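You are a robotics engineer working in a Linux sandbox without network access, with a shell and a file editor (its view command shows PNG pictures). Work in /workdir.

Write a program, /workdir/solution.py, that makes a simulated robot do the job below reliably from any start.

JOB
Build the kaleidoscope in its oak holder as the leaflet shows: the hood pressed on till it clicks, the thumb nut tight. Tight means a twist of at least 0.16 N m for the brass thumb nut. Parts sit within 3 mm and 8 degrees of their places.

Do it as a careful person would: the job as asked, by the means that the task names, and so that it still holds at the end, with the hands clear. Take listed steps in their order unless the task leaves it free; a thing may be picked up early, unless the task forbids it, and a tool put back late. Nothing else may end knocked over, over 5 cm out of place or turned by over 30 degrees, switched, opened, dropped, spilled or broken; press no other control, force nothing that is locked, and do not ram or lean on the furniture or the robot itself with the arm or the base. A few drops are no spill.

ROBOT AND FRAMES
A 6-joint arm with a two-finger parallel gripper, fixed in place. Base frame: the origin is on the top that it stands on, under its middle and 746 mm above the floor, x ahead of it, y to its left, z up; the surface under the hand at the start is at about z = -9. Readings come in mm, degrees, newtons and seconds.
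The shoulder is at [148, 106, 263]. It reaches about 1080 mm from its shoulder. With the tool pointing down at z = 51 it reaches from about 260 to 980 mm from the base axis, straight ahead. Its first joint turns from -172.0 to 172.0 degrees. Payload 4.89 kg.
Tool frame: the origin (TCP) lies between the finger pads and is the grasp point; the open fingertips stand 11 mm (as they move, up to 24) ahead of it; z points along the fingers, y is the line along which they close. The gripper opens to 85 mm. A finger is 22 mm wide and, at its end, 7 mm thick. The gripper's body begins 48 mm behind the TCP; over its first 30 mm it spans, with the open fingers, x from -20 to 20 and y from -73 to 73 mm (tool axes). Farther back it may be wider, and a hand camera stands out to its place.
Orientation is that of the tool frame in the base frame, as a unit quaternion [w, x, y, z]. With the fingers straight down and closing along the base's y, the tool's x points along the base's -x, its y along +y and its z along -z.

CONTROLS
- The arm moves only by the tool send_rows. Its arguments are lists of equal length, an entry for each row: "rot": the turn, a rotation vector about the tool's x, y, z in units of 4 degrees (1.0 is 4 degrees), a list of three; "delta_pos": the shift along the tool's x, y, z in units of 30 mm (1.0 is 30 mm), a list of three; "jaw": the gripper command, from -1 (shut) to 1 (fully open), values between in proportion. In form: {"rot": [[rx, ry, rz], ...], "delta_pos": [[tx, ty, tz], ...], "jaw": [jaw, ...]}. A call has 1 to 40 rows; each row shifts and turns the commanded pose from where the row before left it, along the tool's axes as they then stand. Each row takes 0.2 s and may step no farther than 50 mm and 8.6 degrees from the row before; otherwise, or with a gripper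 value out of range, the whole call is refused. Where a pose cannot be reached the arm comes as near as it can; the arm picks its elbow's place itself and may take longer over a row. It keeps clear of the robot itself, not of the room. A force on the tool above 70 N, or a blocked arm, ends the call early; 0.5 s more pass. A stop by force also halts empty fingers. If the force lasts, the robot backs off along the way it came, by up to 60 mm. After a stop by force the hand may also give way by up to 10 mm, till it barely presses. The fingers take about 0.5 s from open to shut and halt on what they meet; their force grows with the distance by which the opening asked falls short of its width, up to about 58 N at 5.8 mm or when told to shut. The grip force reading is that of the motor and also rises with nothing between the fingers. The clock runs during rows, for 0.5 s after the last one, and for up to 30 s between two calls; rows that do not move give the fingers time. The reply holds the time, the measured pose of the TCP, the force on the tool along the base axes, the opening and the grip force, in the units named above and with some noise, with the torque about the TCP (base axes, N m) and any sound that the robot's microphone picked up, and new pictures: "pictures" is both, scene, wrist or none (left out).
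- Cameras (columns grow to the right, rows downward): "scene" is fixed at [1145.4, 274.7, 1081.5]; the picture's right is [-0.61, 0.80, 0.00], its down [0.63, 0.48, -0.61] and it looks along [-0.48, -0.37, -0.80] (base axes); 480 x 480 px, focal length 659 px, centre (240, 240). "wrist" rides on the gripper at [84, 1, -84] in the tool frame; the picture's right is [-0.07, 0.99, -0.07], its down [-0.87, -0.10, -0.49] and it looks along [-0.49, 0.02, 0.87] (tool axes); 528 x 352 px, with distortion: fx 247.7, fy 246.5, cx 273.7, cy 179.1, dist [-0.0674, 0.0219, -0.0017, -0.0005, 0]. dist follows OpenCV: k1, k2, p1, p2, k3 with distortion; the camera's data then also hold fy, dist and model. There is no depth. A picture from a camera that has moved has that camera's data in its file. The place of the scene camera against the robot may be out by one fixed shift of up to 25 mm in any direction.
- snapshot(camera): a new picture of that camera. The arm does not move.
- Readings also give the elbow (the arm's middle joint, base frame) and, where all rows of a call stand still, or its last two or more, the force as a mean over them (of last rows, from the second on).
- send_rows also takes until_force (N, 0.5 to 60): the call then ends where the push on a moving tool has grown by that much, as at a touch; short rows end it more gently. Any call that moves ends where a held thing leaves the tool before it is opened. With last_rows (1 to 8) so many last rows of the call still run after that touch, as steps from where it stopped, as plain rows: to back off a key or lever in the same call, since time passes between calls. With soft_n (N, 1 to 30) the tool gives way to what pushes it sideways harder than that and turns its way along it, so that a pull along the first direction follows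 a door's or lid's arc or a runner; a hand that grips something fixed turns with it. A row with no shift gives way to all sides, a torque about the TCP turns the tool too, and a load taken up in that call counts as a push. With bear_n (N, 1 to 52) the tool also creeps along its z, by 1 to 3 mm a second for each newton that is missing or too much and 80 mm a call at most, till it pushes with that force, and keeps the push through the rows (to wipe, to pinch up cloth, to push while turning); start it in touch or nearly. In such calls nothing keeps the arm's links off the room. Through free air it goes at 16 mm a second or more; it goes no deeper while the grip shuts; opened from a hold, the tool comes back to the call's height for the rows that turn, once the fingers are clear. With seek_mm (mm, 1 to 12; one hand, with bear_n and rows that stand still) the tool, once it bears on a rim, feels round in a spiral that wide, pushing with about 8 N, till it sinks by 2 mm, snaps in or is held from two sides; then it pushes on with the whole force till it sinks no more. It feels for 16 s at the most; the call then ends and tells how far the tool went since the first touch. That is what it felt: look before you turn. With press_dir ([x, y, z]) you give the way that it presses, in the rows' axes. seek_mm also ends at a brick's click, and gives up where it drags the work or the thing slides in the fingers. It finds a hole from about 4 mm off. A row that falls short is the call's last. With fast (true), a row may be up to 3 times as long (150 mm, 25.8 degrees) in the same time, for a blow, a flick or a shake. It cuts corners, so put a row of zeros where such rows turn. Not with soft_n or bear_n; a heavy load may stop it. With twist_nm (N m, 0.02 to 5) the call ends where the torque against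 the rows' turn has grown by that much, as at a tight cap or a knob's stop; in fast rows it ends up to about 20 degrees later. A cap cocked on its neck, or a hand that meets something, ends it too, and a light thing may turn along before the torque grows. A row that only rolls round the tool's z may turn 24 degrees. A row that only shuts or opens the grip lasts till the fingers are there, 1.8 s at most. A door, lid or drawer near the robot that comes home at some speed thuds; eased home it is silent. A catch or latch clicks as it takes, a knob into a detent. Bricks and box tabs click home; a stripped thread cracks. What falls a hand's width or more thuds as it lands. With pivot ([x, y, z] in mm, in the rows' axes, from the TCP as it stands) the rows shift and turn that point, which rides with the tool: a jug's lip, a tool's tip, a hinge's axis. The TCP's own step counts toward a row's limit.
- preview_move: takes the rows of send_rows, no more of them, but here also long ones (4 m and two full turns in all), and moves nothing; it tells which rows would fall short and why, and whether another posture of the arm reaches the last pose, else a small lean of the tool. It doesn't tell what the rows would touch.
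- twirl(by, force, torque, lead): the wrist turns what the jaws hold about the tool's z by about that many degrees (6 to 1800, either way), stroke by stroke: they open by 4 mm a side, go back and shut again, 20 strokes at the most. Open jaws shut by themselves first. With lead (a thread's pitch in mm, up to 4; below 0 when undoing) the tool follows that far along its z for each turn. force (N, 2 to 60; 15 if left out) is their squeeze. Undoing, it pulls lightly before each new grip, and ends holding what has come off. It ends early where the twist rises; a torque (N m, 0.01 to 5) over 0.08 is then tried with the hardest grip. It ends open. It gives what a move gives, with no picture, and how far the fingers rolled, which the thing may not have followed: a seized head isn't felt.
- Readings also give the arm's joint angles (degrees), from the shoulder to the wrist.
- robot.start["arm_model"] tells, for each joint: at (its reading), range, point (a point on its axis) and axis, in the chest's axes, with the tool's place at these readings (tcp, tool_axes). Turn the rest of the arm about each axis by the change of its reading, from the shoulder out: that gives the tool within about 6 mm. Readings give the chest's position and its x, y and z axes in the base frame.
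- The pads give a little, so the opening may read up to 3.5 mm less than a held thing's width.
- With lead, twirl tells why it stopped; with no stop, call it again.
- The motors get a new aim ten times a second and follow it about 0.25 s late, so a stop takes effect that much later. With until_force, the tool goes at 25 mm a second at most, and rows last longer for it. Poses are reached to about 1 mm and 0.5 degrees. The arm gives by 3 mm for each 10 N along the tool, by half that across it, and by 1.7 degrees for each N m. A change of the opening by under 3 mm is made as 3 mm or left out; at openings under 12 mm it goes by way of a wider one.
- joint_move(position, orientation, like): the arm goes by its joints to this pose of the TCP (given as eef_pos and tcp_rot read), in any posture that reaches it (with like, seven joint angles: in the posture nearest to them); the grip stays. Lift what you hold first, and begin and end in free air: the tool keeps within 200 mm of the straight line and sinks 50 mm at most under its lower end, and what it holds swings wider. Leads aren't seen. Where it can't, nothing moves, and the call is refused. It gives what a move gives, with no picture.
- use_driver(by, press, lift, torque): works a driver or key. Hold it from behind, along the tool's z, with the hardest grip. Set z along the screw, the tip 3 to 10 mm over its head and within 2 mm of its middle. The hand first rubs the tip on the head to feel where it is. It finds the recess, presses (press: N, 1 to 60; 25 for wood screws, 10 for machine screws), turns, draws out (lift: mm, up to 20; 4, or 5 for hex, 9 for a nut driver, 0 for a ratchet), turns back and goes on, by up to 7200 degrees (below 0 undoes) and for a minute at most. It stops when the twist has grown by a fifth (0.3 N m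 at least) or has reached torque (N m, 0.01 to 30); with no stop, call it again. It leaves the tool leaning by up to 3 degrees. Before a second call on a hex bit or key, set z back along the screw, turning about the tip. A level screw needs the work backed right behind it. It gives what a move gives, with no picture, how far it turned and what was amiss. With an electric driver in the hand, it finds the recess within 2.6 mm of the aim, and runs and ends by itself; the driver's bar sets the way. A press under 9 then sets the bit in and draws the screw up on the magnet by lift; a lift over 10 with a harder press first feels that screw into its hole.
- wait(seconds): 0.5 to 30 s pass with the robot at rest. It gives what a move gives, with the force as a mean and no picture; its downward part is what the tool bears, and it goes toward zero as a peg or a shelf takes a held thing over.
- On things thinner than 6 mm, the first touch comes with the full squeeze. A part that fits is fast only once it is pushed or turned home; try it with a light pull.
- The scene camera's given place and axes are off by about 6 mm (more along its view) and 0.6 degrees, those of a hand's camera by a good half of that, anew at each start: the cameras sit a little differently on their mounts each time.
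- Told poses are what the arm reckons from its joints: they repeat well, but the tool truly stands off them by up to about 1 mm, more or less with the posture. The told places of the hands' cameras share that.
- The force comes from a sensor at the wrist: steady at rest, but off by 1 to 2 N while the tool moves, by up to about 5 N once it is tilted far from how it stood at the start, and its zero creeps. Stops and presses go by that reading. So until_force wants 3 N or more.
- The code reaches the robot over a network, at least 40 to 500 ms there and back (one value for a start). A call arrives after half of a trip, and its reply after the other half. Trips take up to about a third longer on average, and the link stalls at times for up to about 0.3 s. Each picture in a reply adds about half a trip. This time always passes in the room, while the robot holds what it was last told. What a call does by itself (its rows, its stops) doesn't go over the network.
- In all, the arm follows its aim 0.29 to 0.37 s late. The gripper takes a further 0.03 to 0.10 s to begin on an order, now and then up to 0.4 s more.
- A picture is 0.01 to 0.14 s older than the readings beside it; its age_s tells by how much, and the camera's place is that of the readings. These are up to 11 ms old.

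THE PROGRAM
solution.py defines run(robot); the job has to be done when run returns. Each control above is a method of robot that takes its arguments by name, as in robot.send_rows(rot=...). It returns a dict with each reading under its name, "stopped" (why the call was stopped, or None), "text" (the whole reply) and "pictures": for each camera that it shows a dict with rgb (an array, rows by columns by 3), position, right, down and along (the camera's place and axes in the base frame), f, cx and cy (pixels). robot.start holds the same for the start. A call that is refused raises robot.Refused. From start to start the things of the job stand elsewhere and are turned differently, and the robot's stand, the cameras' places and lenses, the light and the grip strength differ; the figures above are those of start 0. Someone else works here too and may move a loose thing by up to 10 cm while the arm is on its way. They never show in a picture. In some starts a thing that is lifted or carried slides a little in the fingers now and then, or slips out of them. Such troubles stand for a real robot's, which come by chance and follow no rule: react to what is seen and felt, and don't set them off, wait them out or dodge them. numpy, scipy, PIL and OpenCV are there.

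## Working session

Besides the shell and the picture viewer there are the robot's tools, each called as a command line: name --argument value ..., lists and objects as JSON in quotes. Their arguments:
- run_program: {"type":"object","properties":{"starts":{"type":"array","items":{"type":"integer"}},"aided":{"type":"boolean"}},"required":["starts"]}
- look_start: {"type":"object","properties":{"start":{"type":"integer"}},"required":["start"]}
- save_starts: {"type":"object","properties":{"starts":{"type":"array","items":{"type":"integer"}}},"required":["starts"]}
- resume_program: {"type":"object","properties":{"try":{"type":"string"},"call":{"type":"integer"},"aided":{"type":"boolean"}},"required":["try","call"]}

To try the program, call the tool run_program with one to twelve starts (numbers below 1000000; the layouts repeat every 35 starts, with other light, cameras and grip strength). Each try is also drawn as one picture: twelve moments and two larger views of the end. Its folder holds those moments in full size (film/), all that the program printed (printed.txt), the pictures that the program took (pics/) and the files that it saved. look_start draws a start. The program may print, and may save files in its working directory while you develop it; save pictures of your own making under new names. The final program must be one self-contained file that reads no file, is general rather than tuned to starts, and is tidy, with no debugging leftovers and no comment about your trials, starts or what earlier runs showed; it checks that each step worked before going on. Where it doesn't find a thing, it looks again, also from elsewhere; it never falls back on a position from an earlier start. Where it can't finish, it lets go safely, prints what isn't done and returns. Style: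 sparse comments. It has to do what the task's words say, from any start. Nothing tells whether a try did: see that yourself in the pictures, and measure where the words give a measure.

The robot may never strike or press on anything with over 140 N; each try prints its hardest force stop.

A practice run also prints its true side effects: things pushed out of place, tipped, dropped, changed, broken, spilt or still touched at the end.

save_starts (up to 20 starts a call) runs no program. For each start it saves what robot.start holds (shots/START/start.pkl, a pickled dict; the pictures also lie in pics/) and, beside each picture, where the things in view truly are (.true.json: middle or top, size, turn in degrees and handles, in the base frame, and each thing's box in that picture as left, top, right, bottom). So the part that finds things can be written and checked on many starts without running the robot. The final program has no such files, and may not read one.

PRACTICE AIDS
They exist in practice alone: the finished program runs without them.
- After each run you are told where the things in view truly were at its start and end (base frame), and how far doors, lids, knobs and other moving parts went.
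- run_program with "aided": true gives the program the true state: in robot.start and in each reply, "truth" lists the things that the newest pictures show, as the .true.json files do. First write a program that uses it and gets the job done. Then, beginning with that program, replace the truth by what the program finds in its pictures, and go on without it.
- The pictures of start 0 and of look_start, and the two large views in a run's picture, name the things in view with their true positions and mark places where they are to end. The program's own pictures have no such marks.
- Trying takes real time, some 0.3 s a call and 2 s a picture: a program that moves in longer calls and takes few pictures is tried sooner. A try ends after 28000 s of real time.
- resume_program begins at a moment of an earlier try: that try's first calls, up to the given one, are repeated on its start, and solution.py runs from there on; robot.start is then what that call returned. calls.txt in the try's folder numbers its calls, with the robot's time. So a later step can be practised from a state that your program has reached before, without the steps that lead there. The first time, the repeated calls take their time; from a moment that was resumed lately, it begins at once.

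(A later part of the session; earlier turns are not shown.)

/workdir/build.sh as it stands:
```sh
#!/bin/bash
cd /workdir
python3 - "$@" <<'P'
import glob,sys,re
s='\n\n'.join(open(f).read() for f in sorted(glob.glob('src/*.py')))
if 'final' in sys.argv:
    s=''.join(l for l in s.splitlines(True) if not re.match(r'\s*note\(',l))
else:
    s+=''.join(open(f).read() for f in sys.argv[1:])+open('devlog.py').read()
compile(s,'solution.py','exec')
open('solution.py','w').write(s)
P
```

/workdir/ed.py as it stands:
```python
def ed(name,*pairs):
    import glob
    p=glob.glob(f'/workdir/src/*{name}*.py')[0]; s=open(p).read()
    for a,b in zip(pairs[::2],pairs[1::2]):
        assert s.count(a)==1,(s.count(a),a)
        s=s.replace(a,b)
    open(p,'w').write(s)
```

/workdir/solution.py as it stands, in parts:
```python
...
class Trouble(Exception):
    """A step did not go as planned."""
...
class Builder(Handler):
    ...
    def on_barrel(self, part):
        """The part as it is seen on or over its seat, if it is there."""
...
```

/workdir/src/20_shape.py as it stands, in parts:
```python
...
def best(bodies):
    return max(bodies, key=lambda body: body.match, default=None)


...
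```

```bash
cd /workdir && cat src/40_arm.py src/45_room.py src/60_bench.py
```

```text
# ---------------------------------------------------------------- the arm

class Trouble(Exception):
    """A step did not go as planned."""


class Missing(Trouble):
    """A thing is nowhere to be seen."""


@dataclass
class Pose:
    """The TCP's place; the hand camera looks toward the heading, and pitch swings the fingers that way."""
    place: np.ndarray
    heading: float
    pitch: float = 0.0

    @cached_property
    def axes(self):
        return turn([0, 0, self.heading]) @ turn([0, 180 - self.pitch, 0])

    def shifted(self, by):
        return replace(self, place=self.place + by)

    def at_height(self, z):
        return self.shifted((z - self.place[2]) * UP)


def along(poses, step):
    """The poses on the way through these, at most a step or eight degrees apart."""
    for a, b in zip(poses, poses[1:]):
        shift, swing, tilt = b.place - a.place, b.heading - a.heading, b.pitch - a.pitch
        count = int(np.ceil(max(np.linalg.norm(shift) / step, np.hypot(swing, tilt) / 8, b is poses[-1])))
        for share in np.linspace(0, 1, count + 1)[1:]:
            yield Pose(a.place + share * shift, a.heading + share * swing, a.pitch + share * tilt)


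class Linkage:
    def __init__(self, start):
        model = start["arm_model"]
        points, axes, tcp = (np.array(model[k], float) for k in ("point", "axis", "tcp"))
        self.hand = (tcp - points[5]) @ axes[6]
        wrist = tcp - self.hand * axes[6]
        self.shoulder = points[0] + start["chest position"]
        self.offset = (wrist - points[0]) @ axes[1]
        links = np.diff([points[1], points[3], points[4], wrist], axis=0)
        self.upper, self.fore, self.neck = np.linalg.norm(np.cross(links, axes[1]), axis=1)

    def swing(self, wrist):
        """The first joint's angle, which is also the heading with the last joint at its middle."""
        aside = np.arcsin(np.minimum(self.offset / apart(wrist, self.shoulder), 1))
        return bearing((wrist - self.shoulder).T) - np.degrees(aside)

    def unwound(self, pose):
        middle = self.swing(pose.place)
        return replace(pose, heading=middle + wrap(pose.heading - middle))

    def balls(self, places, axes):
        """For tool poses: how well they lie within the joints' ranges, and balls along wrist and forearm."""
        x, y, z = axes.transpose(2, 0, 1)
        wrist = places - self.hand * z
        across = level(self.swing(wrist) + 90)
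        neck = np.cross(across, z)
        knuckle = wrist + self.neck * unit(neck)
        end = knuckle - (self.offset - 7) * across
        line, span = unit(end - self.shoulder), np.linalg.norm(end - self.shoulder, axis=1, keepdims=True)
        roll = np.degrees(np.arctan2(np.sum(neck * y, 1), np.sum(neck * x, 1)))
        ease = np.min([(self.upper + self.fore - 2 - span[:, 0]) / 8, (span[:, 0] - 160) / 20, (171 - abs(roll)) / 6,
                       (apart(wrist, self.shoulder) - self.offset - 60) / 20, (np.linalg.norm(neck, axis=1) - 0.35) * 10])
        foot = (self.upper ** 2 - self.fore ** 2 + span ** 2) / (2 * span)
        elbow = self.shoulder + foot * line + np.sqrt(np.maximum(self.upper ** 2 - foot ** 2, 0)) * np.cross(line, across)
        links = ((wrist - 25 * z, wrist, 2, 45), (wrist, knuckle + 25 * unit(neck), 6, 46), (knuckle, end, 6, 46),
                 (end, elbow, 16, 63), (elbow + 22 * across, elbow + 140 * across, 4, 84))
        return ease, np.vstack([balls_at(np.linspace(a, b, count), radius, 18) for a, b, count, radius in links])


class Arm:
    STILL = [0.0] * 6

    def __init__(self, robot):
        self.robot, self.mount, self.jaws, self.heard = robot, Mount(), 85.0, ""
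        self.load = None  # the held part's model in the tool frame
        self.read(robot.start)
        self.eye = (np.array(robot.start["pictures"]["wrist"]["position"]) - self.place) @ self.axes
        self.down = -UP @ self.axes

    def read(self, reply):
        w, x, y, z = reply["tcp_rot"]
        self.place, self.axes = np.array(reply["eef_pos"], float), Rotation.from_quat([x, y, z, w]).as_matrix()
        self.opening, self.squeeze = reply["opening"], reply["grasp_force"]
        self.stopped = reply["stopped"] or ""
        self.heard += str(reply.get("heard") or "")
        unwound = reply["joint angles"][0] - reply["joint angles"][-1]
        self.wrist_flipped = reply["joint angles"][-2] < 0
        heading = unwound + wrap(bearing(self.axes[:, 1]) - 90 - unwound)
        self.pose = Pose(self.place, heading, bearing([-self.axes[2, 2], self.axes[:, 2] @ level(heading)]))

    def call(self, control, **arguments):
        try:
            self.read(control(**arguments))
        except self.robot.Refused as refusal:
            raise Trouble(f"a call was refused ({refusal})") from refusal

    def send(self, rows, **options):
        """Sends rows of turn (degrees) and shift (mm) in the tool's axes."""
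        for first in range(0, len(rows), 40):
            some = np.array(rows[first:first + 40], float)
            self.call(self.robot.send_rows, rot=(some[:, :3] / 4).tolist(), delta_pos=(some[:, 3:] / 30).tolist(),
                      jaw=[self.jaws / 42.5 - 1] * len(some), **options)
            if self.stopped:
                break

    @staticmethod
    def row(start, end):
        return np.r_[Rotation.from_matrix(start.axes.T @ end.axes).as_rotvec(degrees=True),
                     (end.place - start.place) @ start.axes]

    def go(self, *poses, gently=False):
        for stations in (poses, poses[-1:], poses[-1:]):
            way = [self, self.pose, *along([self.pose, *stations], 20 if gently else 36)]
            self.send([self.row(a, b) for a, b in zip(way, way[1:])] + [self.STILL],
                      **({"until_force": 7} if gently else {}))
            if self.stopped and ("left the tool" not in self.stopped or self.load and not self.holding):
                raise Trouble(self.stopped)
            if np.linalg.norm(self.place - poses[-1].place) < 4:
                return
        raise Trouble("the arm fell short")

    def unfold(self, pose):
        """Goes by the joints, into the posture that the linkage stands for."""
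        x, y, z, w = Rotation.from_matrix(pose.axes).as_quat().tolist()
        self.call(self.robot.joint_move, position=pose.place.tolist(), orientation=[w, x, y, z],
                  like=[float(pose.heading), 5, 0, 90, 95, 90, 0])

    def settle(self, pose):
        """Comes down the last bit in steps that average out the arm's scatter."""
        self.go(pose.shifted(4.5 * UP), gently=True)
        self.down = -UP @ pose.axes
        for n in (1, 2, 3):
            miss = self.row(self, pose.shifted((6 - 1.5 * n) * UP))
            self.send([miss / n + np.r_[0, 0, 0, 1.5 * self.down], self.STILL], until_force=5)
            if self.stopped:
                break

    def sink(self, depth, force=5):
        """Goes straight down, slowly; tells whether it met something."""
        count = int(depth / 1.5) + 1
        if depth > 0:
            self.send([np.r_[0, 0, 0, self.down * depth / count]] * count, until_force=force)
        return depth > 0 and bool(self.stopped)

    def bear(self, force, **options):
        self.send([self.STILL] * 10, bear_n=force, press_dir=self.down.tolist(), **options)

    def rise(self, by):
        self.send([np.r_[0, 0, 0, -by * self.down], self.STILL])

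    def weigh(self):
        reply = self.robot.wait(seconds=0.5)
        return -reply.get("mean force", reply["ft_force"])[2]

    def grip(self, opening):
        self.jaws = float(np.clip(opening, 0, 85))
        self.send([self.STILL] * 3)

    @property
    def holding(self):
        return self.squeeze > 6 and self.opening > self.jaws + 0.5

    @property
    def held(self):
        return self.load.carried_by(self)

    def twirl(self, **options):
        self.call(self.robot.twirl, **options)
        self.jaws = float(np.clip(self.opening, 0, 85))

    def look(self):
        view = View(self.robot.snapshot(camera="wrist")["pictures"]["wrist"], self.mount)
        view.hand = self.place, self.axes, self.opening
        mask_hand(view, *view.hand, 0.5 if self.mount.error.any() else 7.0)
        return view
# ---------------------------------------------------------------- keeping clear of things

STAND = [Block(rectangle(-150, 150, 170) + [0, -50], 0, 100), Block(circle(78, 60), 100, 330),
         Block(circle(28) + [-80, -180], 100, 800)]


def thinned(points, cell):
    return np.unique(np.round(points / cell), axis=0) * cell


def surface(body, step=4.0):
    points = []
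    for block in body.blocks:
        rim = np.vstack([np.linspace(a, b, int(np.linalg.norm(b - a) / step) + 1, endpoint=False)
                         for a, b in zip(block.outline, np.roll(block.outline, -1, 0))])
        points += [flat(z, rim) for z in np.arange(block.z1, block.z0, -step)]
        points += [flat(block.z1, rim + share * (rim.mean(0) - rim)) for share in (0.2, 0.4, 0.6, 0.8)]
    return body.world(np.vstack(points))


class Room:
    """Points on everything that stands about, and ways for the arm between them."""

    def __init__(self, linkage):
        self.linkage, self.table = linkage, 0.0
        self.home = None  # a place in the middle of the arm's reach
        self.things = {}
        self.put("stand", surface(Body(STAND, np.ones(3), np.zeros(3), np.eye(3)), 12))

    def put(self, key, points):
        self.things[key] = np.reshape(points, (-1, 3))
        self.tree = cKDTree(np.vstack(list(self.things.values())))

    def put_relief(self, key, tops, known):
        """Adds columns under the tops that belong to no known body; tall things may be wider below."""
        for body in known:
            if len(tops):
                own = surface(body)
                tops = tops[(cKDTree(own[:, :2]).query(tops[:, :2])[0] > 14) | (tops[:, 2] > own[:, 2].max() + 25)]
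        tops = thinned(tops[cKDTree(tops).query_ball_point(tops, 12, return_length=True) >= 25], 6.0)
        tall = tops[tops[:, 2] > self.table + 125]
        tops = thinned(np.vstack([tops] + [tall + 12 * level(a) - 15 * UP for a in range(0, 360, 60)]), 6.0)
        columns = np.vstack([tops - drop * UP for drop in range(0, 160, 12)])
        self.put(key, thinned(columns[columns[:, 2] > self.table + 6], 6.0))

    def clearance(self, poses, hand):
        """The least share of the wanted room that the arm has at these poses; under zero it collides."""
        places, axes = map(np.array, zip(*[(pose.place, pose.axes) for pose in poses]))
        ease, links = self.linkage.balls(places, axes)
        if ease < -1:
            return ease
        hands = np.tile(hand, (len(places), 1))
        hands[:, :3] = (places[:, None] + hand[:, :3] @ axes.transpose(0, 2, 1)).reshape(-1, 3)
        balls = np.vstack([links, hands])
        distance = self.tree.query(balls[:, :3], distance_upper_bound=82)[0]
        gap = np.minimum(distance, balls[:, 2] - self.table + 2) - balls[:, 3]
        return min(np.min(gap / np.where(gap > 0, balls[:, 4], 15)), ease, 1.0)

    def way_up(self, pose, hand, height):
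        """The clearest of some ways from the pose up to the height, and its clearance."""
        if pose.place[2] > height - 3:
            return self.clearance([pose], hand), [pose]
        enough = 0.85 * self.clearance([pose], hand)
        best = -np.inf, [pose]
        dodges = [(rise, length * level(angle)) for length in (30, 70, 130, 200) for rise in (50, 0)
                  for angle in range(0, 360, 30)]
        for rise, aside in [(0, 0)] + dodges:
            risen = pose.at_height(min(pose.place[2] + rise, height))
            way = [pose, risen, risen.shifted(aside), risen.shifted(aside).at_height(height)]
            best = max(best, (self.clearance(along(way, 12), hand), way), key=lambda option: option[0])
            if best[0] >= enough:
                break
        return best

    def route(self, start, goal, hand, height):
        """Poses up from the start and across, then poses down to the goal."""
        options = []
        for extra in (0, 40, 80, 120):
            (a, up), (b, down) = (self.way_up(pose, hand, height + extra) for pose in (start, goal))
            for share in (0, 0.25, 0.6, 1):
                over = [p.shifted(share * (self.home - p.place) * [1, 1, 0]) for p in (up[-1], down[-1])]
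                over = [p.at_height(max(up[-1].place[2], down[-1].place[2])) for p in over if share] + down[-1:]
                across = self.clearance(along([up[-1], *over], 15), hand)
                options.append((min(b, across, max(a, 0.01)), up[1:] + over, down[-2::-1]))
                if across >= min(a, b, 0.8) - 0.05 and options[-1][0] > 0:
                    return options[-1][1:]
        clearance, there, down = max(options, key=lambda option: option[0])
        note("route", clearance, np.round([a, b, across], 2))
        if clearance < -0.1:
            raise Trouble("there is no clear way")
        return there, down
# ---------------------------------------------------------------- moving about and looking round

LOOKOUT = 340.0


class Bench:
    """What is known of the workplace."""

    def __init__(self, robot):
        self.robot, self.arm = robot, Arm(robot)
        self.linkage = Linkage(robot.start)
        self.room = Room(self.linkage)
        self.cruise = 290.0
        self.barrel = self.holder = None
        self.loose, self.first_seen, self.last_seen = {}, {}, {}
        self.built, self.first_views, self.overview, self.decoys, self.on_table = [], [], [], [], []

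    @property
    def tip(self):
        return self.barrel.world([AXLE_X, 0, AXLE_TOP])

    def seated(self, part):
        """The part's model at its place in the kaleidoscope."""
        return replace(self.barrel, blocks=part.blocks, place=self.barrel.world([AXLE_X * (not part.angular), 0, part.seat]))

    @property
    def fixed(self):
        return [self.barrel, self.holder, *map(self.seated, self.built)]

    @property
    def bodies(self):
        return [*self.fixed, *self.loose.values()]

    def hand(self):
        balls = hand_balls(self.arm.opening)
        if self.arm.load is None:
            return balls
        points = thinned(surface(self.arm.load), 8.0)
        return np.vstack([balls, np.column_stack([points, np.tile([0, 6], (len(points), 1))])])

    def round_the_barrel(self, way):
        """Bends the last stretch, so that what is carried does not pass over the axle."""
        start, end = way[-2:]
        nearest = min(along([start, end], 10), key=lambda pose: apart(pose.place, self.tip))
        gap = apart(nearest.place, self.tip)
        bend = nearest.shifted((90 - gap) * level(bearing(nearest.place - self.tip)))
        needed = gap + 8 < min(apart(start.place, self.tip), apart(end.place, self.tip), 80) and apart(start.place, end.place) > 90
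        free = needed and self.room.clearance(along([start, bend, end], 15), self.hand()) > 0.5
        return way[1:-1] + [bend] * int(free) + [end]

    def travel(self, goal):
        arm, goal = self.arm, self.linkage.unwound(goal)
        hanging = 0 if arm.load is None else arm.place[2] - arm.held.foot - 24
        there, down = self.room.route(arm.pose, goal, self.hand(), self.cruise + max(hanging, 0))
        if arm.load is not None:
            there = self.round_the_barrel([arm.pose, *there])
        arm.go(*there, gently=self.room.clearance(along([arm.pose, *there], 20), self.hand()) < 0.4)
        if down:
            arm.go(*down, gently=True)

    def view(self, target, heading, back, side=0.0, height=LOOKOUT):
        """A picture of the target, with the camera as near to the wanted side of it as the arm allows."""
        wanted = target - back * level(heading) + side * level(heading + 90)
        for share in np.linspace(0, 1, 25):
            eye = wanted + share * (self.room.home - target) + share ** 4 * (target - wanted)
            middle = self.linkage.swing(eye)
            facing = middle + np.clip(wrap(heading - middle), -150, 150)
            pitch = np.clip(bearing([height + 95 - target[2], (target - eye) @ level(facing)]) - 17, -35, 30)
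            pose = Pose(eye, facing, pitch)
            pose = pose.shifted(-pose.axes @ self.arm.eye).at_height(height)
            if self.room.clearance([pose, pose.shifted(15 * UP)], self.hand()) > 0.8:
                break
        with suppress(Trouble):
            self.travel(pose)
        return self.arm.look()

    def circle_round(self, target, height, way=1):
        middle = self.linkage.swing(target)
        rise = height + 95 - target[2]
        return [self.view(target, middle + way * angle, rise * np.tan(np.radians(slant)), height=height)
                for angle, slant in zip(range(-135, 136, 45), (17, 30, 17, -5, 36, 8, 17))]

    def ring(self, radius, count):
        middle = self.linkage.swing(self.barrel.place)
        centre = self.barrel.place * [1, 1, 0]
        return [self.view(centre + radius * level(heading), heading, radius * 0.45)
                for heading in middle + 180 - (np.arange(count) + 0.5) * 360 / count]

    def calibrate(self, views):
        calibrate(views, self.arm.mount)
        for view in views:
            mask_hand(view, *view.hand, 1.0)

    def go_home(self, toward):
        """Swings about the first joint toward the work, up and away from the stand's pole and the wall."""
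        arm, shoulder = self.arm, self.linkage.shoulder
        start, reach = bearing(arm.place - shoulder), apart(arm.place, shoulder)
        swing = wrap(bearing(toward - shoulder) - start)
        way = [shoulder + (reach + share ** 2 * (560 - reach)) * level(start + share * swing) for share in (0.12, 0.5, 1)]
        home = self.room.home = way[-1]
        with suppress(Trouble):
            arm.go(*(replace(arm.pose, place=place).at_height(max(LOOKOUT, arm.place[2])) for place in way))
        for height in (440, 520, 380):
            if arm.wrist_flipped or apart(arm.place, home) > 100:
                with suppress(Trouble):
                    arm.unfold(Pose(home, self.linkage.swing(home)).at_height(height))

    def find_barrel(self):
        views = []
        for _ in range(2):
            scene = View(self.robot.snapshot(camera="scene")["pictures"]["scene"], Mount())
            middle = scene.on_plane([scene.centre], 0)[0]
            for place in [*barrel_places([scene], middle, 500)[:2], middle]:
                self.go_home(place)
                above = self.circle_round(place + 150 * UP, self.cruise)
                views += above
                self.calibrate(views)
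                for near in barrel_places(above, place, 250):
                    barrel = fit_barrel(above, near)
                    note("barrel", barrel and (barrel.place, barrel.scale, barrel.match))
                    if barrel and barrel.match > 0.5:
                        self.set_barrel(barrel, above)
                        return views
        raise Trouble("the barrel was not found")

    def set_barrel(self, barrel, views):
        self.barrel = fit(barrel, views, [3, 3, 3, 0, 0, 3, 3, 4])
        note("fine", self.barrel.place, self.barrel.scale, self.barrel.yaw, self.barrel.match)
        self.holder = replace(self.barrel, blocks=HOLDER)
        self.cruise = max(self.tip[2], 185) + 42
        self.room.table = self.holder.foot
        self.map_barrel()

    def map_barrel(self):
        self.room.put("barrel", np.vstack([surface(body) for body in self.fixed]))

    def survey(self):
        self.arm.grip(85)
        views = self.find_barrel()
        views += self.ring(240, 8)
        close = self.circle_round((self.barrel.place + self.tip) / 2, self.cruise)
        views += close
        self.calibrate(views)
        self.set_barrel(self.barrel, close)
        for part in ORDER:
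            self.spot(part, views, self.barrel.place, 480)
        self.first_views, self.first_seen = views, {part: body for part, body in self.loose.items() if body.match > 0.65}
        self.on_table = np.vstack([self.barrel.place + 200 * level(np.arange(0.0, 360, 60)),
                                   *(body.place for body in self.loose.values())]) * [1, 1, 0]
        if len(self.loose) > 2:
            note("table", self.room.table, np.array([body.foot for body in self.loose.values()]))
            self.room.table = np.median([body.foot for body in self.loose.values()])
        self.room.put_relief("all round", relief(views, self.barrel.place, 520, self.room.table), self.bodies)

    def forget(self, part):
        self.loose.pop(part, None)
        self.room.put(part, [])

    def remember(self, part, body):
        self.loose[part], self.last_seen[part] = body, body.middle
        self.room.put(part, surface(body))

    def candidates(self, part, views, middle, half, tilts):
        """Sightings on the table, the holder or what is built; with no tilts given, caught anywhere in any attitude."""
        scale, fixed = self.barrel.scale, self.fixed
        floors = [(middle, half, self.room.table)]
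        if self.built and apart(middle, self.tip) < half + 50:
            below = self.seated(self.built[-1])
            floors += [(below.place, 56, self.built[-1].marks(below)[:, 2].mean()),
                       (self.holder.place, 60, self.holder.world([0, 0, HOLDER[0].z1])[2])]
        if tilts is None:
            heights = np.arange(self.room.table, self.tip[2] + 20, 6)
            found = [body for body in tumbled(part, views, middle, min(half, 130), heights, scale, fixed)
                     if body.foot < self.room.table + 30 or apart(body.middle, self.barrel.place) < 90]
        else:
            found = [body for (near, reach, floor), tilt in itertools.product(floors, tilts)
                     for body in sightings(part, tilt, views, near, reach, scale, floor, fixed)]
        for body in found:
            if tint_share(views, part.tint, part.marks(body)) > 0.25 and body.foot > self.room.table - 4:
                shown, whole = (sum(len(visible_edges(body, v, others)[0]) for v in views) for others in (fixed, ()))
                yield body.doubted(max(0.75 - shown / (whole + 1), 0) * (0.7 if tilts else 1.2))

    def doubt(self, part, body):
        """Sightings count for less on other things, where they led to nothing, and where all is as it was at first."""
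        crowded = any(apart(body.middle, b.middle) < apart(b.corners, b.middle).max() for b in self.bodies)
        in_vain = sum(other is part and apart(body.middle, decoy.middle) < 12 and abs(body.middle[2] - decoy.middle[2]) < 3
                      for other, decoy in self.decoys)
        as_at_first = 0.0
        if part in self.first_seen and apart(body.middle, self.first_seen[part].middle) > 25 and body.match > 0.4:
            as_at_first = ramp(fit(body, self.first_views, [1, 1, 1, 0, 0, 0, 0, 0], (2, 2)).match / body.match, 0.45, 0.7)
        note("doubt", part.name, body.middle.round(), round(body.match, 2), crowded, round(float(as_at_first), 2)) if body.match > 0.5 else 0
        return 0.1 * crowded + 0.2 * in_vain + 0.22 * as_at_first

    def spot(self, part, views, middle, half):
        self.forget(part)
        found = []
        for tilts, enough, doubt in (([0], 1, 0), (part.tilts[1:], 0.75, 0), (None, 0.68, 0.1)):
            if not found or best(found).match < enough:
                found += [b.doubted(doubt + self.doubt(part, b)) for b in self.candidates(part, views, middle, half, tilts)]
        body = best(found)
        note("spot", part.name, body and (body.middle, round(body.match, 2), body.axes[:, 2]))
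        if body is None or body.match < (0.4 if apart(body.middle, middle) < 5 else 0.48):
            return None
        self.remember(part, body)
        return body

    def refine(self, body, near, far=()):
        """The best fit to near views: resting as it is, else raised or leaning on something."""
        options = [fit(body, near, [3, 3, 0.3, 0, 0, 3, 0, 0], others=self.bodies)]
        for lean, doubt in ((0, 0.08), (7, 0.14)):
            free = fit(body, [*near, *far], [4, 4, 6, lean, lean, 3, 0, 0], (8, 6, 4, 2.5, 2), self.fixed)
            if free.foot > self.room.table - 2.5:
                options.append(fit(free, near, [2, 2, 0.5, 0, 0, 2, 0, 0], (3, 2), self.fixed).doubted(doubt))
        return best(options)

    def look_closer(self, part):
        """Looks at where the part was last seen, and maps what stands round it."""
        for again in range(4):
            near = self.last_seen[part] * [1, 1, 0]
            middle = self.linkage.swing(near)
            overhung = BLUE_WHEEL in self.built and self.last_seen[part][2] < self.room.table + 60
            aim = near + 50 * UP + overhung * np.clip(195 - 1.5 * apart(near, self.tip), 0, 130) * level(bearing(near - self.tip))
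            self.overview = [self.view(aim, middle + angle, 15, side)
                             for angle, side in zip((-60, -60, 0, 0, 60, 60), (75, -75, -75, 75, 75, -75))]
            body = self.spot(part, self.overview, near, 260 if again < 3 else 34)
            if body is None:
                return None
            if apart(body.middle, near) < 50:
                self.room.put_relief("near by", relief(self.overview, near, 260, self.room.table), self.bodies)
                return body
        return None

    def map_afresh(self, part, body):
        """Views from far apart clear away what only seemed to stand round the part, or has moved."""
        near, middle = body.middle, self.linkage.swing(body.middle)
        views = self.overview[::2] + [self.view(near + 50 * UP, middle - side / 3, abs(side), side / 2, self.cruise + 30)
                                      for side in (-200, -120, 0, 120, 200)]
        neighbours = [other for other, seen in self.loose.items() if apart(seen.middle, near) < 130]
        self.remember(part, body)
        for other in neighbours:
            self.spot(other, views, near, 200)
        old = self.room.things["all round"]
        self.room.put("all round", old[apart(old, near) > 130])
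        self.room.put_relief("near by", relief(views, near, 260, self.room.table), self.bodies)
        self.forget(part)

    def find(self, part):
        self.arm.grip(85)
        body = self.look_closer(part) if part in self.last_seen else None
        views = []
        for radius, count in ((200, 8), (430, 12)):
            if body is None:
                views += self.ring(radius, count) + self.circle_round(self.barrel.place, LOOKOUT)
                if self.spot(part, views, self.barrel.place, radius + 250):
                    body = self.look_closer(part)
        if body is None:
            raise Missing(f"the {part.name} was not found")
        return body
```

```bash
cd /workdir && cat > leaf.py <<'P'
import json,glob,numpy as np,cv2
L={245:(481,-615,123,177),247:(593,-529,132,-178),248:(708,-464,133,-167),249:(646,-585,135,-174),250:(499,-613,141,177),251:(923,-100,153,-140),252:(555,-569,139,-175),253:(643,-609,144,179),254:(652,-635,120,174),255:(526,-522,120,172),256:(541,-545,110,175),246:(600,-620,140,174)}
out=[]
for s,(x,y,z,a) in L.items():
    m=np.array([x,y,z],float); r=np.array([np.cos(np.radians(a)),np.sin(np.radians(a)),0]); n=np.array([r[1],-r[0],0]); 
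    t=np.radians(25); u=np.cos(t)*np.array([0,0,1])-np.sin(t)*n
    C=np.array([m-200*r+150*u,m+200*r+150*u,m+200*r-150*u,m-200*r-150*u]); best=None
    for f in glob.glob(f'runs/046_start{s}/pics/*.json'):
        c=json.load(open(f)); d=C-c['position']; zz=d@c['along']
        if zz.min()<50: continue
        p=np.c_[d@c['right'],d@c['down']]/zz[:,None]*c['f']+[c['cx'],c['cy']]
        W,H=(528,260) if 'wrist' in f else (480,480)
        q=np.clip(p,0,[W,H]); A=cv2.contourArea(np.float32(q)); A0=cv2.contourArea(np.float32(p))
        sc=A*(A/A0)**4
        if best is None or sc>best[0]: best=(sc,f,p)
    im=cv2.imread(best[1][:-4]+'png'); M=cv2.getPerspectiveTransform(np.float32(best[2]),np.float32([[0,0],[400,0],[400,300],[0,300]]))
    w=cv2.warpPerspective(im,M,(400,300),flags=cv2.INTER_CUBIC); cv2.putText(w,str(s),(5,20),0,.7,(0,0,255),2); out.append(w)
cv2.imwrite('tmp/leaflets046.png',np.vstack([np.hstack(out[i:i+4]) for i in (0,4,8)]))
P
python3 leaf.py
```

```text
(no output)
```

View /workdir/tmp/leaflets046.png

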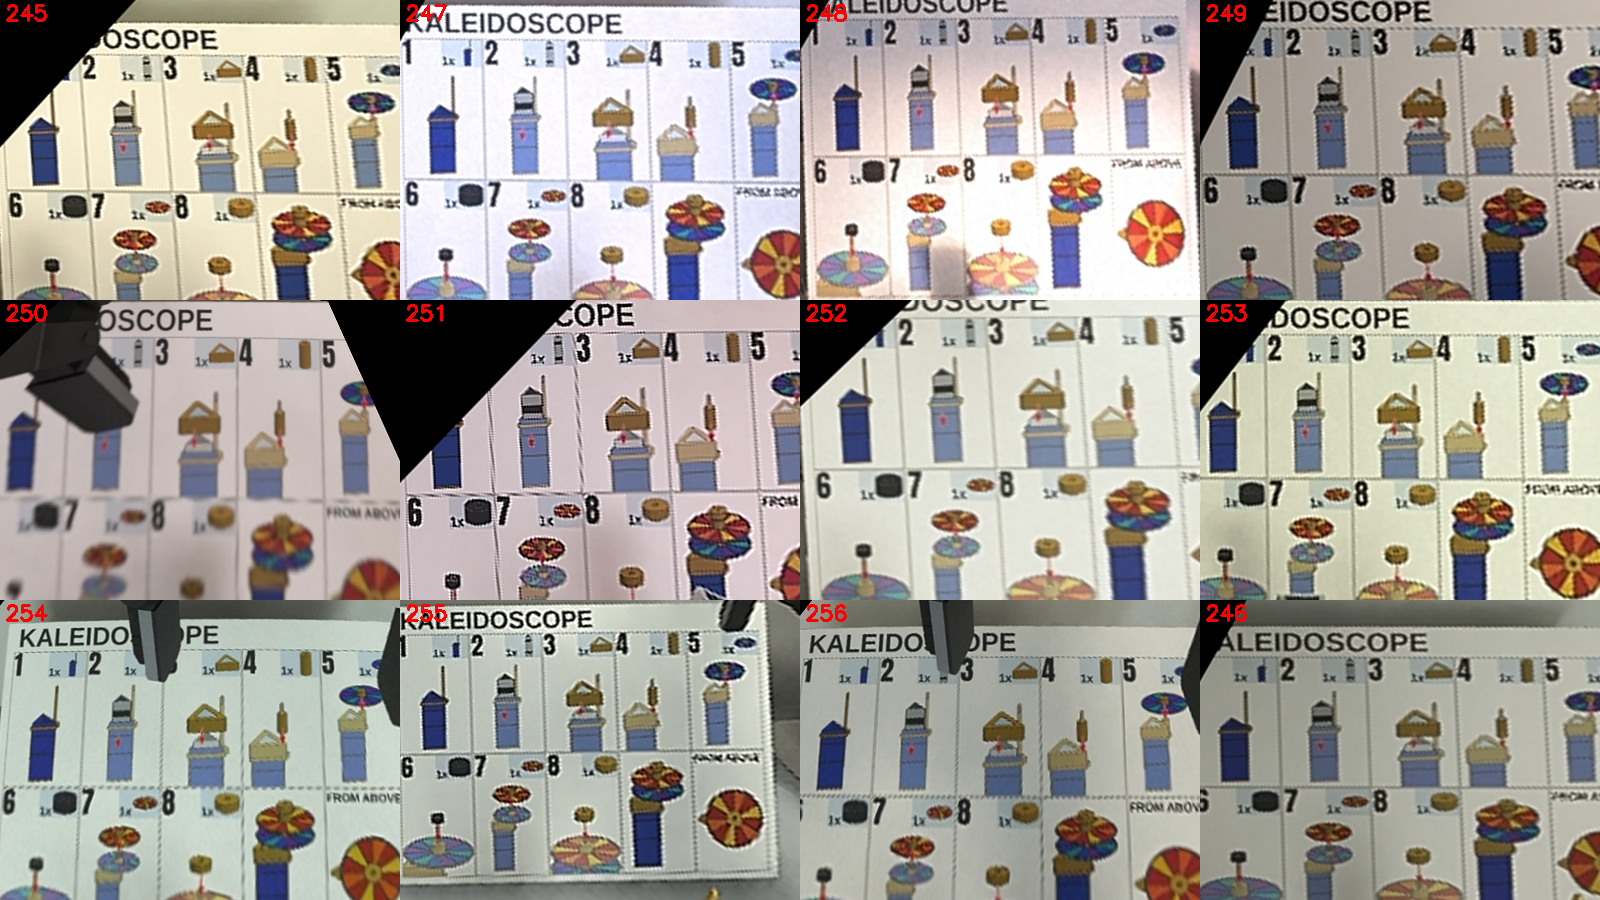

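```bash
cd /workdir && python3 - <<'P'
from ed import ed
ed('job','''        else:
            raise Trouble(f"it is not clear how''','''        else:
            self.failed.append(arm.pose)
            raise Trouble(f"it is not clear how''')
ed('build','''            except Missing:
                raise
''','''            except Missing:
                if self.on_barrel(part) is None:
                    raise
''')
P
./build.sh final && awk 'length>120{print FILENAME":"FNR": "$0}' src/*.py | grep -v 'note(' ; python3 -m pyflakes solution.py 2>&1 | head; wc -l solution.py
```

```text
src/40_arm.py:69:                        (apart(wrist, self.shoulder) - self.offset - 60) / 20, (np.linalg.norm(neck, axis=1) - 0.35) * 10])
src/40_arm.py:71:         elbow = self.shoulder + foot * line + np.sqrt(np.maximum(self.upper ** 2 - foot ** 2, 0)) * np.cross(line, across)
src/50_search.py:104:     lumps = ndimage.gaussian_filter1d([grid.spot(grid.tint(views, part.tint, z), radius, radius) for z in heights], 1, 0)
src/60_bench.py:24:         return replace(self.barrel, blocks=part.blocks, place=self.barrel.world([AXLE_X * (not part.angular), 0, part.seat]))
src/60_bench.py:47:         needed = gap + 8 < min(apart(start.place, self.tip), apart(end.place, self.tip), 80) and apart(start.place, end.place) > 90
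src/60_bench.py:99:         way = [shoulder + (reach + share ** 2 * (560 - reach)) * level(start + share * swing) for share in (0.12, 0.5, 1)]
src/60_bench.py:147:         self.first_views, self.first_seen = views, {part: body for part, body in self.loose.items() if body.match > 0.65}
src/60_bench.py:186:         in_vain = sum(other is part and apart(body.middle, decoy.middle) < 12 and abs(body.middle[2] - decoy.middle[2]) < 3
src/60_bench.py:190:             as_at_first = ramp(fit(body, self.first_views, [1, 1, 1, 0, 0, 0, 0, 0], (2, 2)).match / body.match, 0.45, 0.7)
src/60_bench.py:199:                 found += [b.doubted(doubt + self.doubt(part, b)) for b in self.candidates(part, views, middle, half, tilts)]
src/60_bench.py:222:             aim = near + 50 * UP + overhung * np.clip(195 - 1.5 * apart(near, self.tip), 0, 130) * level(bearing(near - self.tip))
src/60_bench.py:236:         views = self.overview[::2] + [self.view(near + 50 * UP, middle - side / 3, abs(side), side / 2, self.cruise + 30)
src/65_holds.py:75:     for goal, short in itertools.product(goals, {0, part.steady / 2, part.steady}) if body.lying else ((90, 0), (-90, 0)):
src/70_job.py:30:             tried = sum(abs(wrap(pose.heading - f.heading)) < 40 and apart(pose.place, f.place) < 20 for f in self.failed)
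src/70_job.py:223:             holds.append(Hold(Pose(2 * spot - [*body.middle[:2], body.foot], heading, pitch), arm.opening, cost, spare=16))
src/80_build.py:17:                         others=[self.barrel] * (body.blocks is not AXLE_END)).doubted(0.004 * abs(out)) for out in (0, -6.5, -3, 3, 6.5))
src/80_build.py:143:             fits = [self.sight(seated.shifted(rise * seated.axes[:, 2]), self.overview) for rise in np.arange(0, highest, 6)]
python3.13: No module named pyflakes
1789 solution.py
```

```bash
cd /workdir && cat src/50_search.py src/65_holds.py
```

```text
# ---------------------------------------------------------------- searching the pictures

class Grid:
    """A square of level cells round a place."""

    def __init__(self, middle, half, cell):
        self.cell = cell
        steps = np.arange(-half, half + 1, cell)
        self.points = np.stack(np.meshgrid(middle[0] + steps, middle[1] + steps, [0.0]), -1)[:, :, 0]

    def tint(self, views, name, z, doubt=0.5):
        """The share of the views in which each cell, at this height, shows the material."""
        total = count = 0.0
        for view in views:
            pixels = view.project(self.points + z * UP)
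            seen = view.sees(pixels)
            total, count = total + sample(view.tint(name), pixels) * seen, count + seen
        return total / (count + doubt)

    def disc(self, values, radius):
        steps = np.arange(-int(radius / self.cell) - 1, int(radius / self.cell) + 2)
        kernel = np.clip(radius / self.cell + 0.5 - np.hypot(*np.meshgrid(steps, steps)), 0, 1)
        return cv2.filter2D(values, -1, kernel / kernel.sum())

    def spot(self, values, radius, gap):
        """How much the values within the radius stand out from those round about."""
        inner, outer = radius + gap, radius + gap + 8
        around = (self.disc(values, outer) * outer ** 2 - self.disc(values, inner) * inner ** 2)
        return self.disc(values, radius) - 0.8 * around / (outer ** 2 - inner ** 2)

    def peaks(self, score, least, count, spacing):
        tops = (score >= ndimage.maximum_filter(score, 2 * int(spacing / self.cell) + 1)) & (score > least)
        return self.points[tops][np.argsort(-score[tops])[:count]]


def barrel_places(views, middle, half):
    """Places with a blue column standing on oak, the likeliest first."""
    grid = Grid(middle, half, 5.0)
    blue = np.mean([grid.tint(views, "blue", z) for z in (55, 70, 85, 100, 115)], 0)
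    oak = np.mean([grid.tint(views, "oak", z) for z in (0, 10)], 0)
    return grid.peaks(grid.disc(blue, 14) * grid.disc(oak, 45), 0.01, 4, 60)


def fit_barrel(views, near):
    """Tries the barrel's model in all turns and at several heights round a place."""
    grid = Grid(near, 60, 2.0)
    guesses = []
    for z in range(105, 175, 8):
        blue = grid.tint(views, "blue", z)
        size = (z + 5) / RIM_HEIGHT
        for place in grid.peaks(grid.spot(blue, 20, 6), 0.0, 1, 20):
            outlines = [Body(BARREL[:4], np.array([1, 1, size]), place + z * UP, turn([0, 0, yaw]))
                        for yaw in range(0, 120, 20)]
            guesses.append(max(outlines, key=lambda b: tint_share(views, "blue", b.world(level(
                np.arange(60.0, 360, 120)[:, None]) * np.arange(17, 28, 3.0)[:, None]))))
    tube = max((fit(b, views, [6, 6, 8, 0, 0, 10, 6, 0], (6, 4, 3, 2)) for b in guesses),
               key=lambda b: b.match, default=None)
    if tube is None:
        return None
    tube.scale[2] = (tube.place[2] + 5) / RIM_HEIGHT
    axle = [[AXLE_X, 0, z] for z in range(0, 66, 4)]
    barrel = max((replace(tube, blocks=BARREL, axes=turn([0, 0, tube.yaw + k])) for k in (0, 120, 240)),
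                 key=lambda b: tint_share(views, "brass", b.world(axle)))
    return fit(barrel, views, [3, 3, 3, 0, 0, 3, 3, 4], (4, 3, 2))


def tint_share(views, name, points):
    pixels = [view.project(points) for view in views]
    values = np.concatenate([sample(v.tint(name), p)[v.sees(p)] for v, p in zip(views, pixels)])
    return values.mean() if len(values) else 0.0


def lies(part, tilt, scale, floor):
    """The part's model resting on the floor with this tilt, its colour over the origin, in every turn."""
    if tilt == 90:
        yaws = range(0, 360, 15) if part.angular else range(0, 180 if part.reversible else 360, 30)
    else:
        yaws = range(0, 120, 20) if part.angular else [0]
    bodies = [Body(part.blocks, scale, np.zeros(3), turn([0, 0, yaw]) @ turn([0, tilt, 0])) for yaw in yaws]
    return [b.shifted(np.r_[-part.marks(b).mean(0)[:2], floor - b.foot]) for b in bodies]


def sightings(part, tilt, views, middle, half, scale, floor, others):
    """Fits of the part's model, wherever its colour shows round a place."""
    grid = Grid(middle, half, 2.0)
    guesses = lies(part, tilt, scale, floor)
    marks = part.marks(guesses[0])
    radius, outer = (np.linalg.norm(points[:, :2], axis=1).max() for points in (marks, guesses[0].corners))
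    tint = grid.tint(views, part.tint, marks[:, 2].mean())
    for place in grid.peaks(grid.spot(tint, radius, min(outer - radius + 3, 20)), 0.1, 12, 14):
        near = [v for v in views if v.sees(v.project(place + marks[:1]))[0]]
        if near:
            shares = [tint_share(near, part.tint, part.marks(g) + place) for g in guesses]
            spread = [5, 5, 1, 0, 0, 10 * (len(guesses) > 1), 0, 0]
            fits = [fit(g.shifted(place), near, spread, (5,), others)
                    for g, share in zip(guesses, shares) if share >= 0.6 * max(shares)]
            yield best(fit(b, near, spread, (4, 3, 2), others) for b in sorted(fits, key=lambda b: -b.match)[:3])


def tumbled(part, views, middle, half, heights, scale, others):
    """Fits in any attitude, wherever a lump of the part's colour shows in space."""
    grid, model = Grid(middle, half, 3.0), Body(part.blocks, scale, np.zeros(3), np.eye(3))
    radius = 0.55 * np.linalg.norm(model.corners - model.middle, axis=1).max()
    lumps = ndimage.gaussian_filter1d([grid.spot(grid.tint(views, part.tint, z), radius, radius) for z in heights], 1, 0)
    grid.points[..., 2] = heights[lumps.argmax(0)]
    spread = [6, 6, 6, 15, 15, 15, 0, 0]
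    for place in grid.peaks(lumps.max(0), 0.35, 5, 20):
        guesses = [replace(model, place=place - axes @ model.middle, axes=axes)
                   for axes in Rotation.random(200 if part.angular else 40, 0).as_matrix()]
        fits = sorted((fit(guess, views, spread, (12, 8), others) for guess in guesses), key=lambda b: -b.match)
        yield best(fit(b, views, spread, (8, 6, 4, 3, 2), others) for b in fits[:12])


def relief(views, middle, half, table):
    """Points above the table on which the views agree, found by sweeping a level plane upward."""
    grid = Grid(middle, half, 2.0)
    size = grid.points.shape[:2]
    coarse = cv2.resize(grid.points, (66, 66), interpolation=cv2.INTER_LINEAR)
    details = []
    for view in views:
        grey = np.log(view.image.mean(2) + 12)
        detail = cv2.GaussianBlur(grey, (0, 0), 1.0) - cv2.GaussianBlur(grey, (0, 0), 3.0)
        detail /= np.sqrt(cv2.GaussianBlur(detail ** 2, (0, 0), 3.0) + 0.012 ** 2)
        clear = cv2.erode(view.clear, np.ones((9, 9), np.uint8)).astype(np.float32)
        details.append(np.dstack([detail * clear, clear]))
    best, height = np.zeros(size), np.zeros(size)
    for z in table + np.arange(0, 330, 3.0):
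        total, power, count = np.zeros((3, *size), np.float32)
        for view, detail in zip(views, details):
            if view.place[2] > z + 70:
                pixels = cv2.resize(view.project(coarse + z * UP).astype(np.float32), size)
                seen, clear = cv2.split(cv2.remap(detail, pixels, None, cv2.INTER_LINEAR))
                total, power, count = total + seen, power + seen * seen, count + clear
        score = cv2.blur((total * total - power) / (count * np.maximum(count - 1, 0) + 6), (7, 7))
        height[score > best] = z
        best = np.maximum(best, score)
    return (grid.points + height[..., None] * UP)[(best > 0.3) & (height > table + 8)]
# ---------------------------------------------------------------- ways to hold a part

@dataclass
class Hold:
    pose: Pose
    width: float
    cost: float
    swing: float = None  # change of pitch with which the part is set down again; None if it can be fitted as it is
    skims: bool = False
    spare: float = 20.0  # how much wider than the part the fingers come down


def gripped_outline(held):
    return held.world(flat(0, held.blocks[0].outline))


def centred(body, pose):
    """The pose with the part midway between the pads, and the part's width there."""
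    across = gripped_outline(body.seen_from(pose))[:, 1]
    return pose.shifted((across.max() + across.min()) / 2 * pose.axes[:, 1]), np.ptp(across)


def upright_pitch(held):
    """The hand's pitch at which the held part stands upright."""
    return bearing(-held.axes[[2, 0], 2])


def face_side(held):
    """Which finger, 1 or -1 along the tool's y, lies on a face of a three-sided part."""
    return np.sign(np.cos(np.radians(3 * bearing(held.axes[1]))))


def headings(part, body):
    """Headings in which the pads meet the part squarely, each with a cost for what is amiss."""
    for heading in (bearing(body.axes[:, 2]) + np.array([0, 180]) if body.lying
                    else body.yaw + 90 + np.arange(0, 360, 60 if part.angular else 15)):
        yield heading, 4 * abs(body.axes[:, 2] @ level(heading + 90))


def standing_holds(part, body):
    """Holds in which the pads reach the part's bite down its sides."""
    up = body.axes[:, 2]
    for (heading, askew), pitch in itertools.product(headings(part, body),
                                                     (0, 10, -10, 18, -18, 26, -26, 34, -34, -43, -52, -60)):
        pose, width = centred(body, Pose(body.world([0, 0, -part.bite]), heading, pitch))
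        x, _, z = pose.axes.T
        slant = upright_pitch(body.seen_from(pose))
        edge = np.clip(slant / 4, -6, 6)
        pose = pose.shifted((11 - abs(edge)) * abs(x @ up) * up - edge * x - tip_depth(width - 2) * z)
        ready = pitch == 0 and up[2] > np.cos(np.radians(2))
        yield Hold(pose, width, askew + 0.5 * (not ready) + 0.01 * abs(slant), None if ready else slant - pitch)


def pad_place(held, pitches, width, skim):
    """Where the pads' front edge holds most of the part and clears the table in both pitches; and how much."""
    x, z = np.mgrid[-40:41, -25:26].reshape(2, -1) * 1.0
    outline = gripped_outline(held)
    contact = outline[outline[:, 1] > outline[:, 1].max() - 0.8].mean(0)
    line = contact - np.arange(0.5, -held.blocks[0].z0 * held.scale[2])[:, None] * held.axes[:, 2]
    inside = np.minimum(11 - np.abs(line[:, :1] - x), z - line[:, 2:])
    hold = ramp(inside, -3 * skim, 3 - 3 * skim).sum(0)
    palm = hand_balls(width)
    palm = palm[palm[:, 2] < -50] - [0, 0, tip_depth(width), 0, 0]
    for pitch, gap in zip(pitches, (-0.5 if skim else 1.5, 1.0)):
        up = Pose(UP, 0, pitch).axes[2]
        lowest = min(-11 * abs(up[0]) - gap, np.min(palm[:, :3] @ up - palm[:, 3] - 0.7 * palm[:, 4]))
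        hold *= x * up[0] + z * up[2] + lowest > (held.corners @ up).min()
    k = np.argmax(hold - 0.05 * np.hypot(x, z - 6))
    return np.array([x[k], 0, z[k]]), hold[k]


def swings(part, body, pose):
    """Changes of pitch that turn a fallen part a quarter toward upright, each with a cost."""
    goals = [0, 180] if part.reversible else [0]
    for goal, short in itertools.product(goals, {0, part.steady / 2, part.steady}) if body.lying else ((90, 0), (-90, 0)):
        swing = wrap(upright_pitch(body.seen_from(pose)) + goal - pose.pitch)
        yield swing - np.sign(swing) * short, 0.2 * short / (part.steady + 1)


def righting_holds(part, body):
    skims = body.lying and part.angular
    for (heading, askew), pitch in itertools.product(headings(part, body),
                                                     [0] if skims else (36, 28, 20, 0, -20, -36, -54, -60)):
        pose, width = centred(body, Pose(body.middle, heading, pitch))
        for swing, cost in swings(part, body, pose):
            if -95 < pitch + swing < 40:
                place, length = pad_place(body.seen_from(pose), (pitch, pitch + swing), width, skims)
                if length > 2:
                    yield Hold(pose.shifted(pose.axes @ (place - tip_depth(width - 2) * UP)), width,
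                               askew + cost + 0.08 * max(8 - length, 0), swing, skims)


def carrying_holds(part, body):
    """Holds that are good enough to take a fallen part to a better place."""
    for heading, pitch in itertools.product(bearing(body.axes[:, 1]) + np.arange(0, 360, 15),
                                            (0, 18, -18, 26, -26, 34, -34, -45)):
        pose = Pose(body.middle, heading, pitch)
        x, y, z = pose.axes.T
        across = (body.corners - pose.place) @ y
        width, depth = np.ptp(across), min((pose.place[2] - body.foot - 1.5 - 11 * abs(x[2])) / -z[2], 6)
        if width < 60 and not (part.angular and body.lying and abs(y @ body.axes[:, 2]) < 0.65):
            yield Hold(pose.shifted((across.min() + width / 2) * y + (depth - tip_depth(width - 2)) * z), width,
                       0.8 + 0.004 * abs(pitch) + (0.02 if part.angular else 0.005) * width, 0.0)


def edge_holds(part, body):
    """Holds on the two lower edges of a long part, to stand it up or else to take it to a better place.

    Fingers that close on it askew turn it into line."""
    for (heading, _), askew, pitch, offset in itertools.product(
            headings(part, body), range(-42, 43, 14), (0, 14, 26, 36, -20, -30, -40), range(-50, 51, 10)):
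        if abs(offset) + abs(askew) / 2 > 54:
            continue
        section = body.world(flat(offset - part.height / 2, body.blocks[0].outline))
        low = section[:, 2].min()
        pose, width = centred(body, Pose(section.mean(0), heading, pitch).at_height(low + 2))
        cosine, sine, _ = level(abs(askew))
        pose, width = replace(pose, heading=heading + askew), (width + 22 * sine) / cosine
        pose = pose.shifted(-pose.axes @ [11 * np.sign(pitch), 0, tip_depth(width)])
        cost = 0.008 * (abs(pitch) + abs(askew) + abs(abs(offset) - 30)) - 0.15 * np.clip(low - body.foot - 2, 0, 3)
        yield Hold(pose, width, cost + 0.8, 0.0, skims=True)
        for swing, _ in () if askew else swings(part, body, pose):
            if -95 < pitch + swing < 40 and body.seen_from(pose).carried_by(Pose(0 * UP, 0, pitch + swing)).foot < -72:
                yield Hold(pose, width, cost, swing, skims=True)
```

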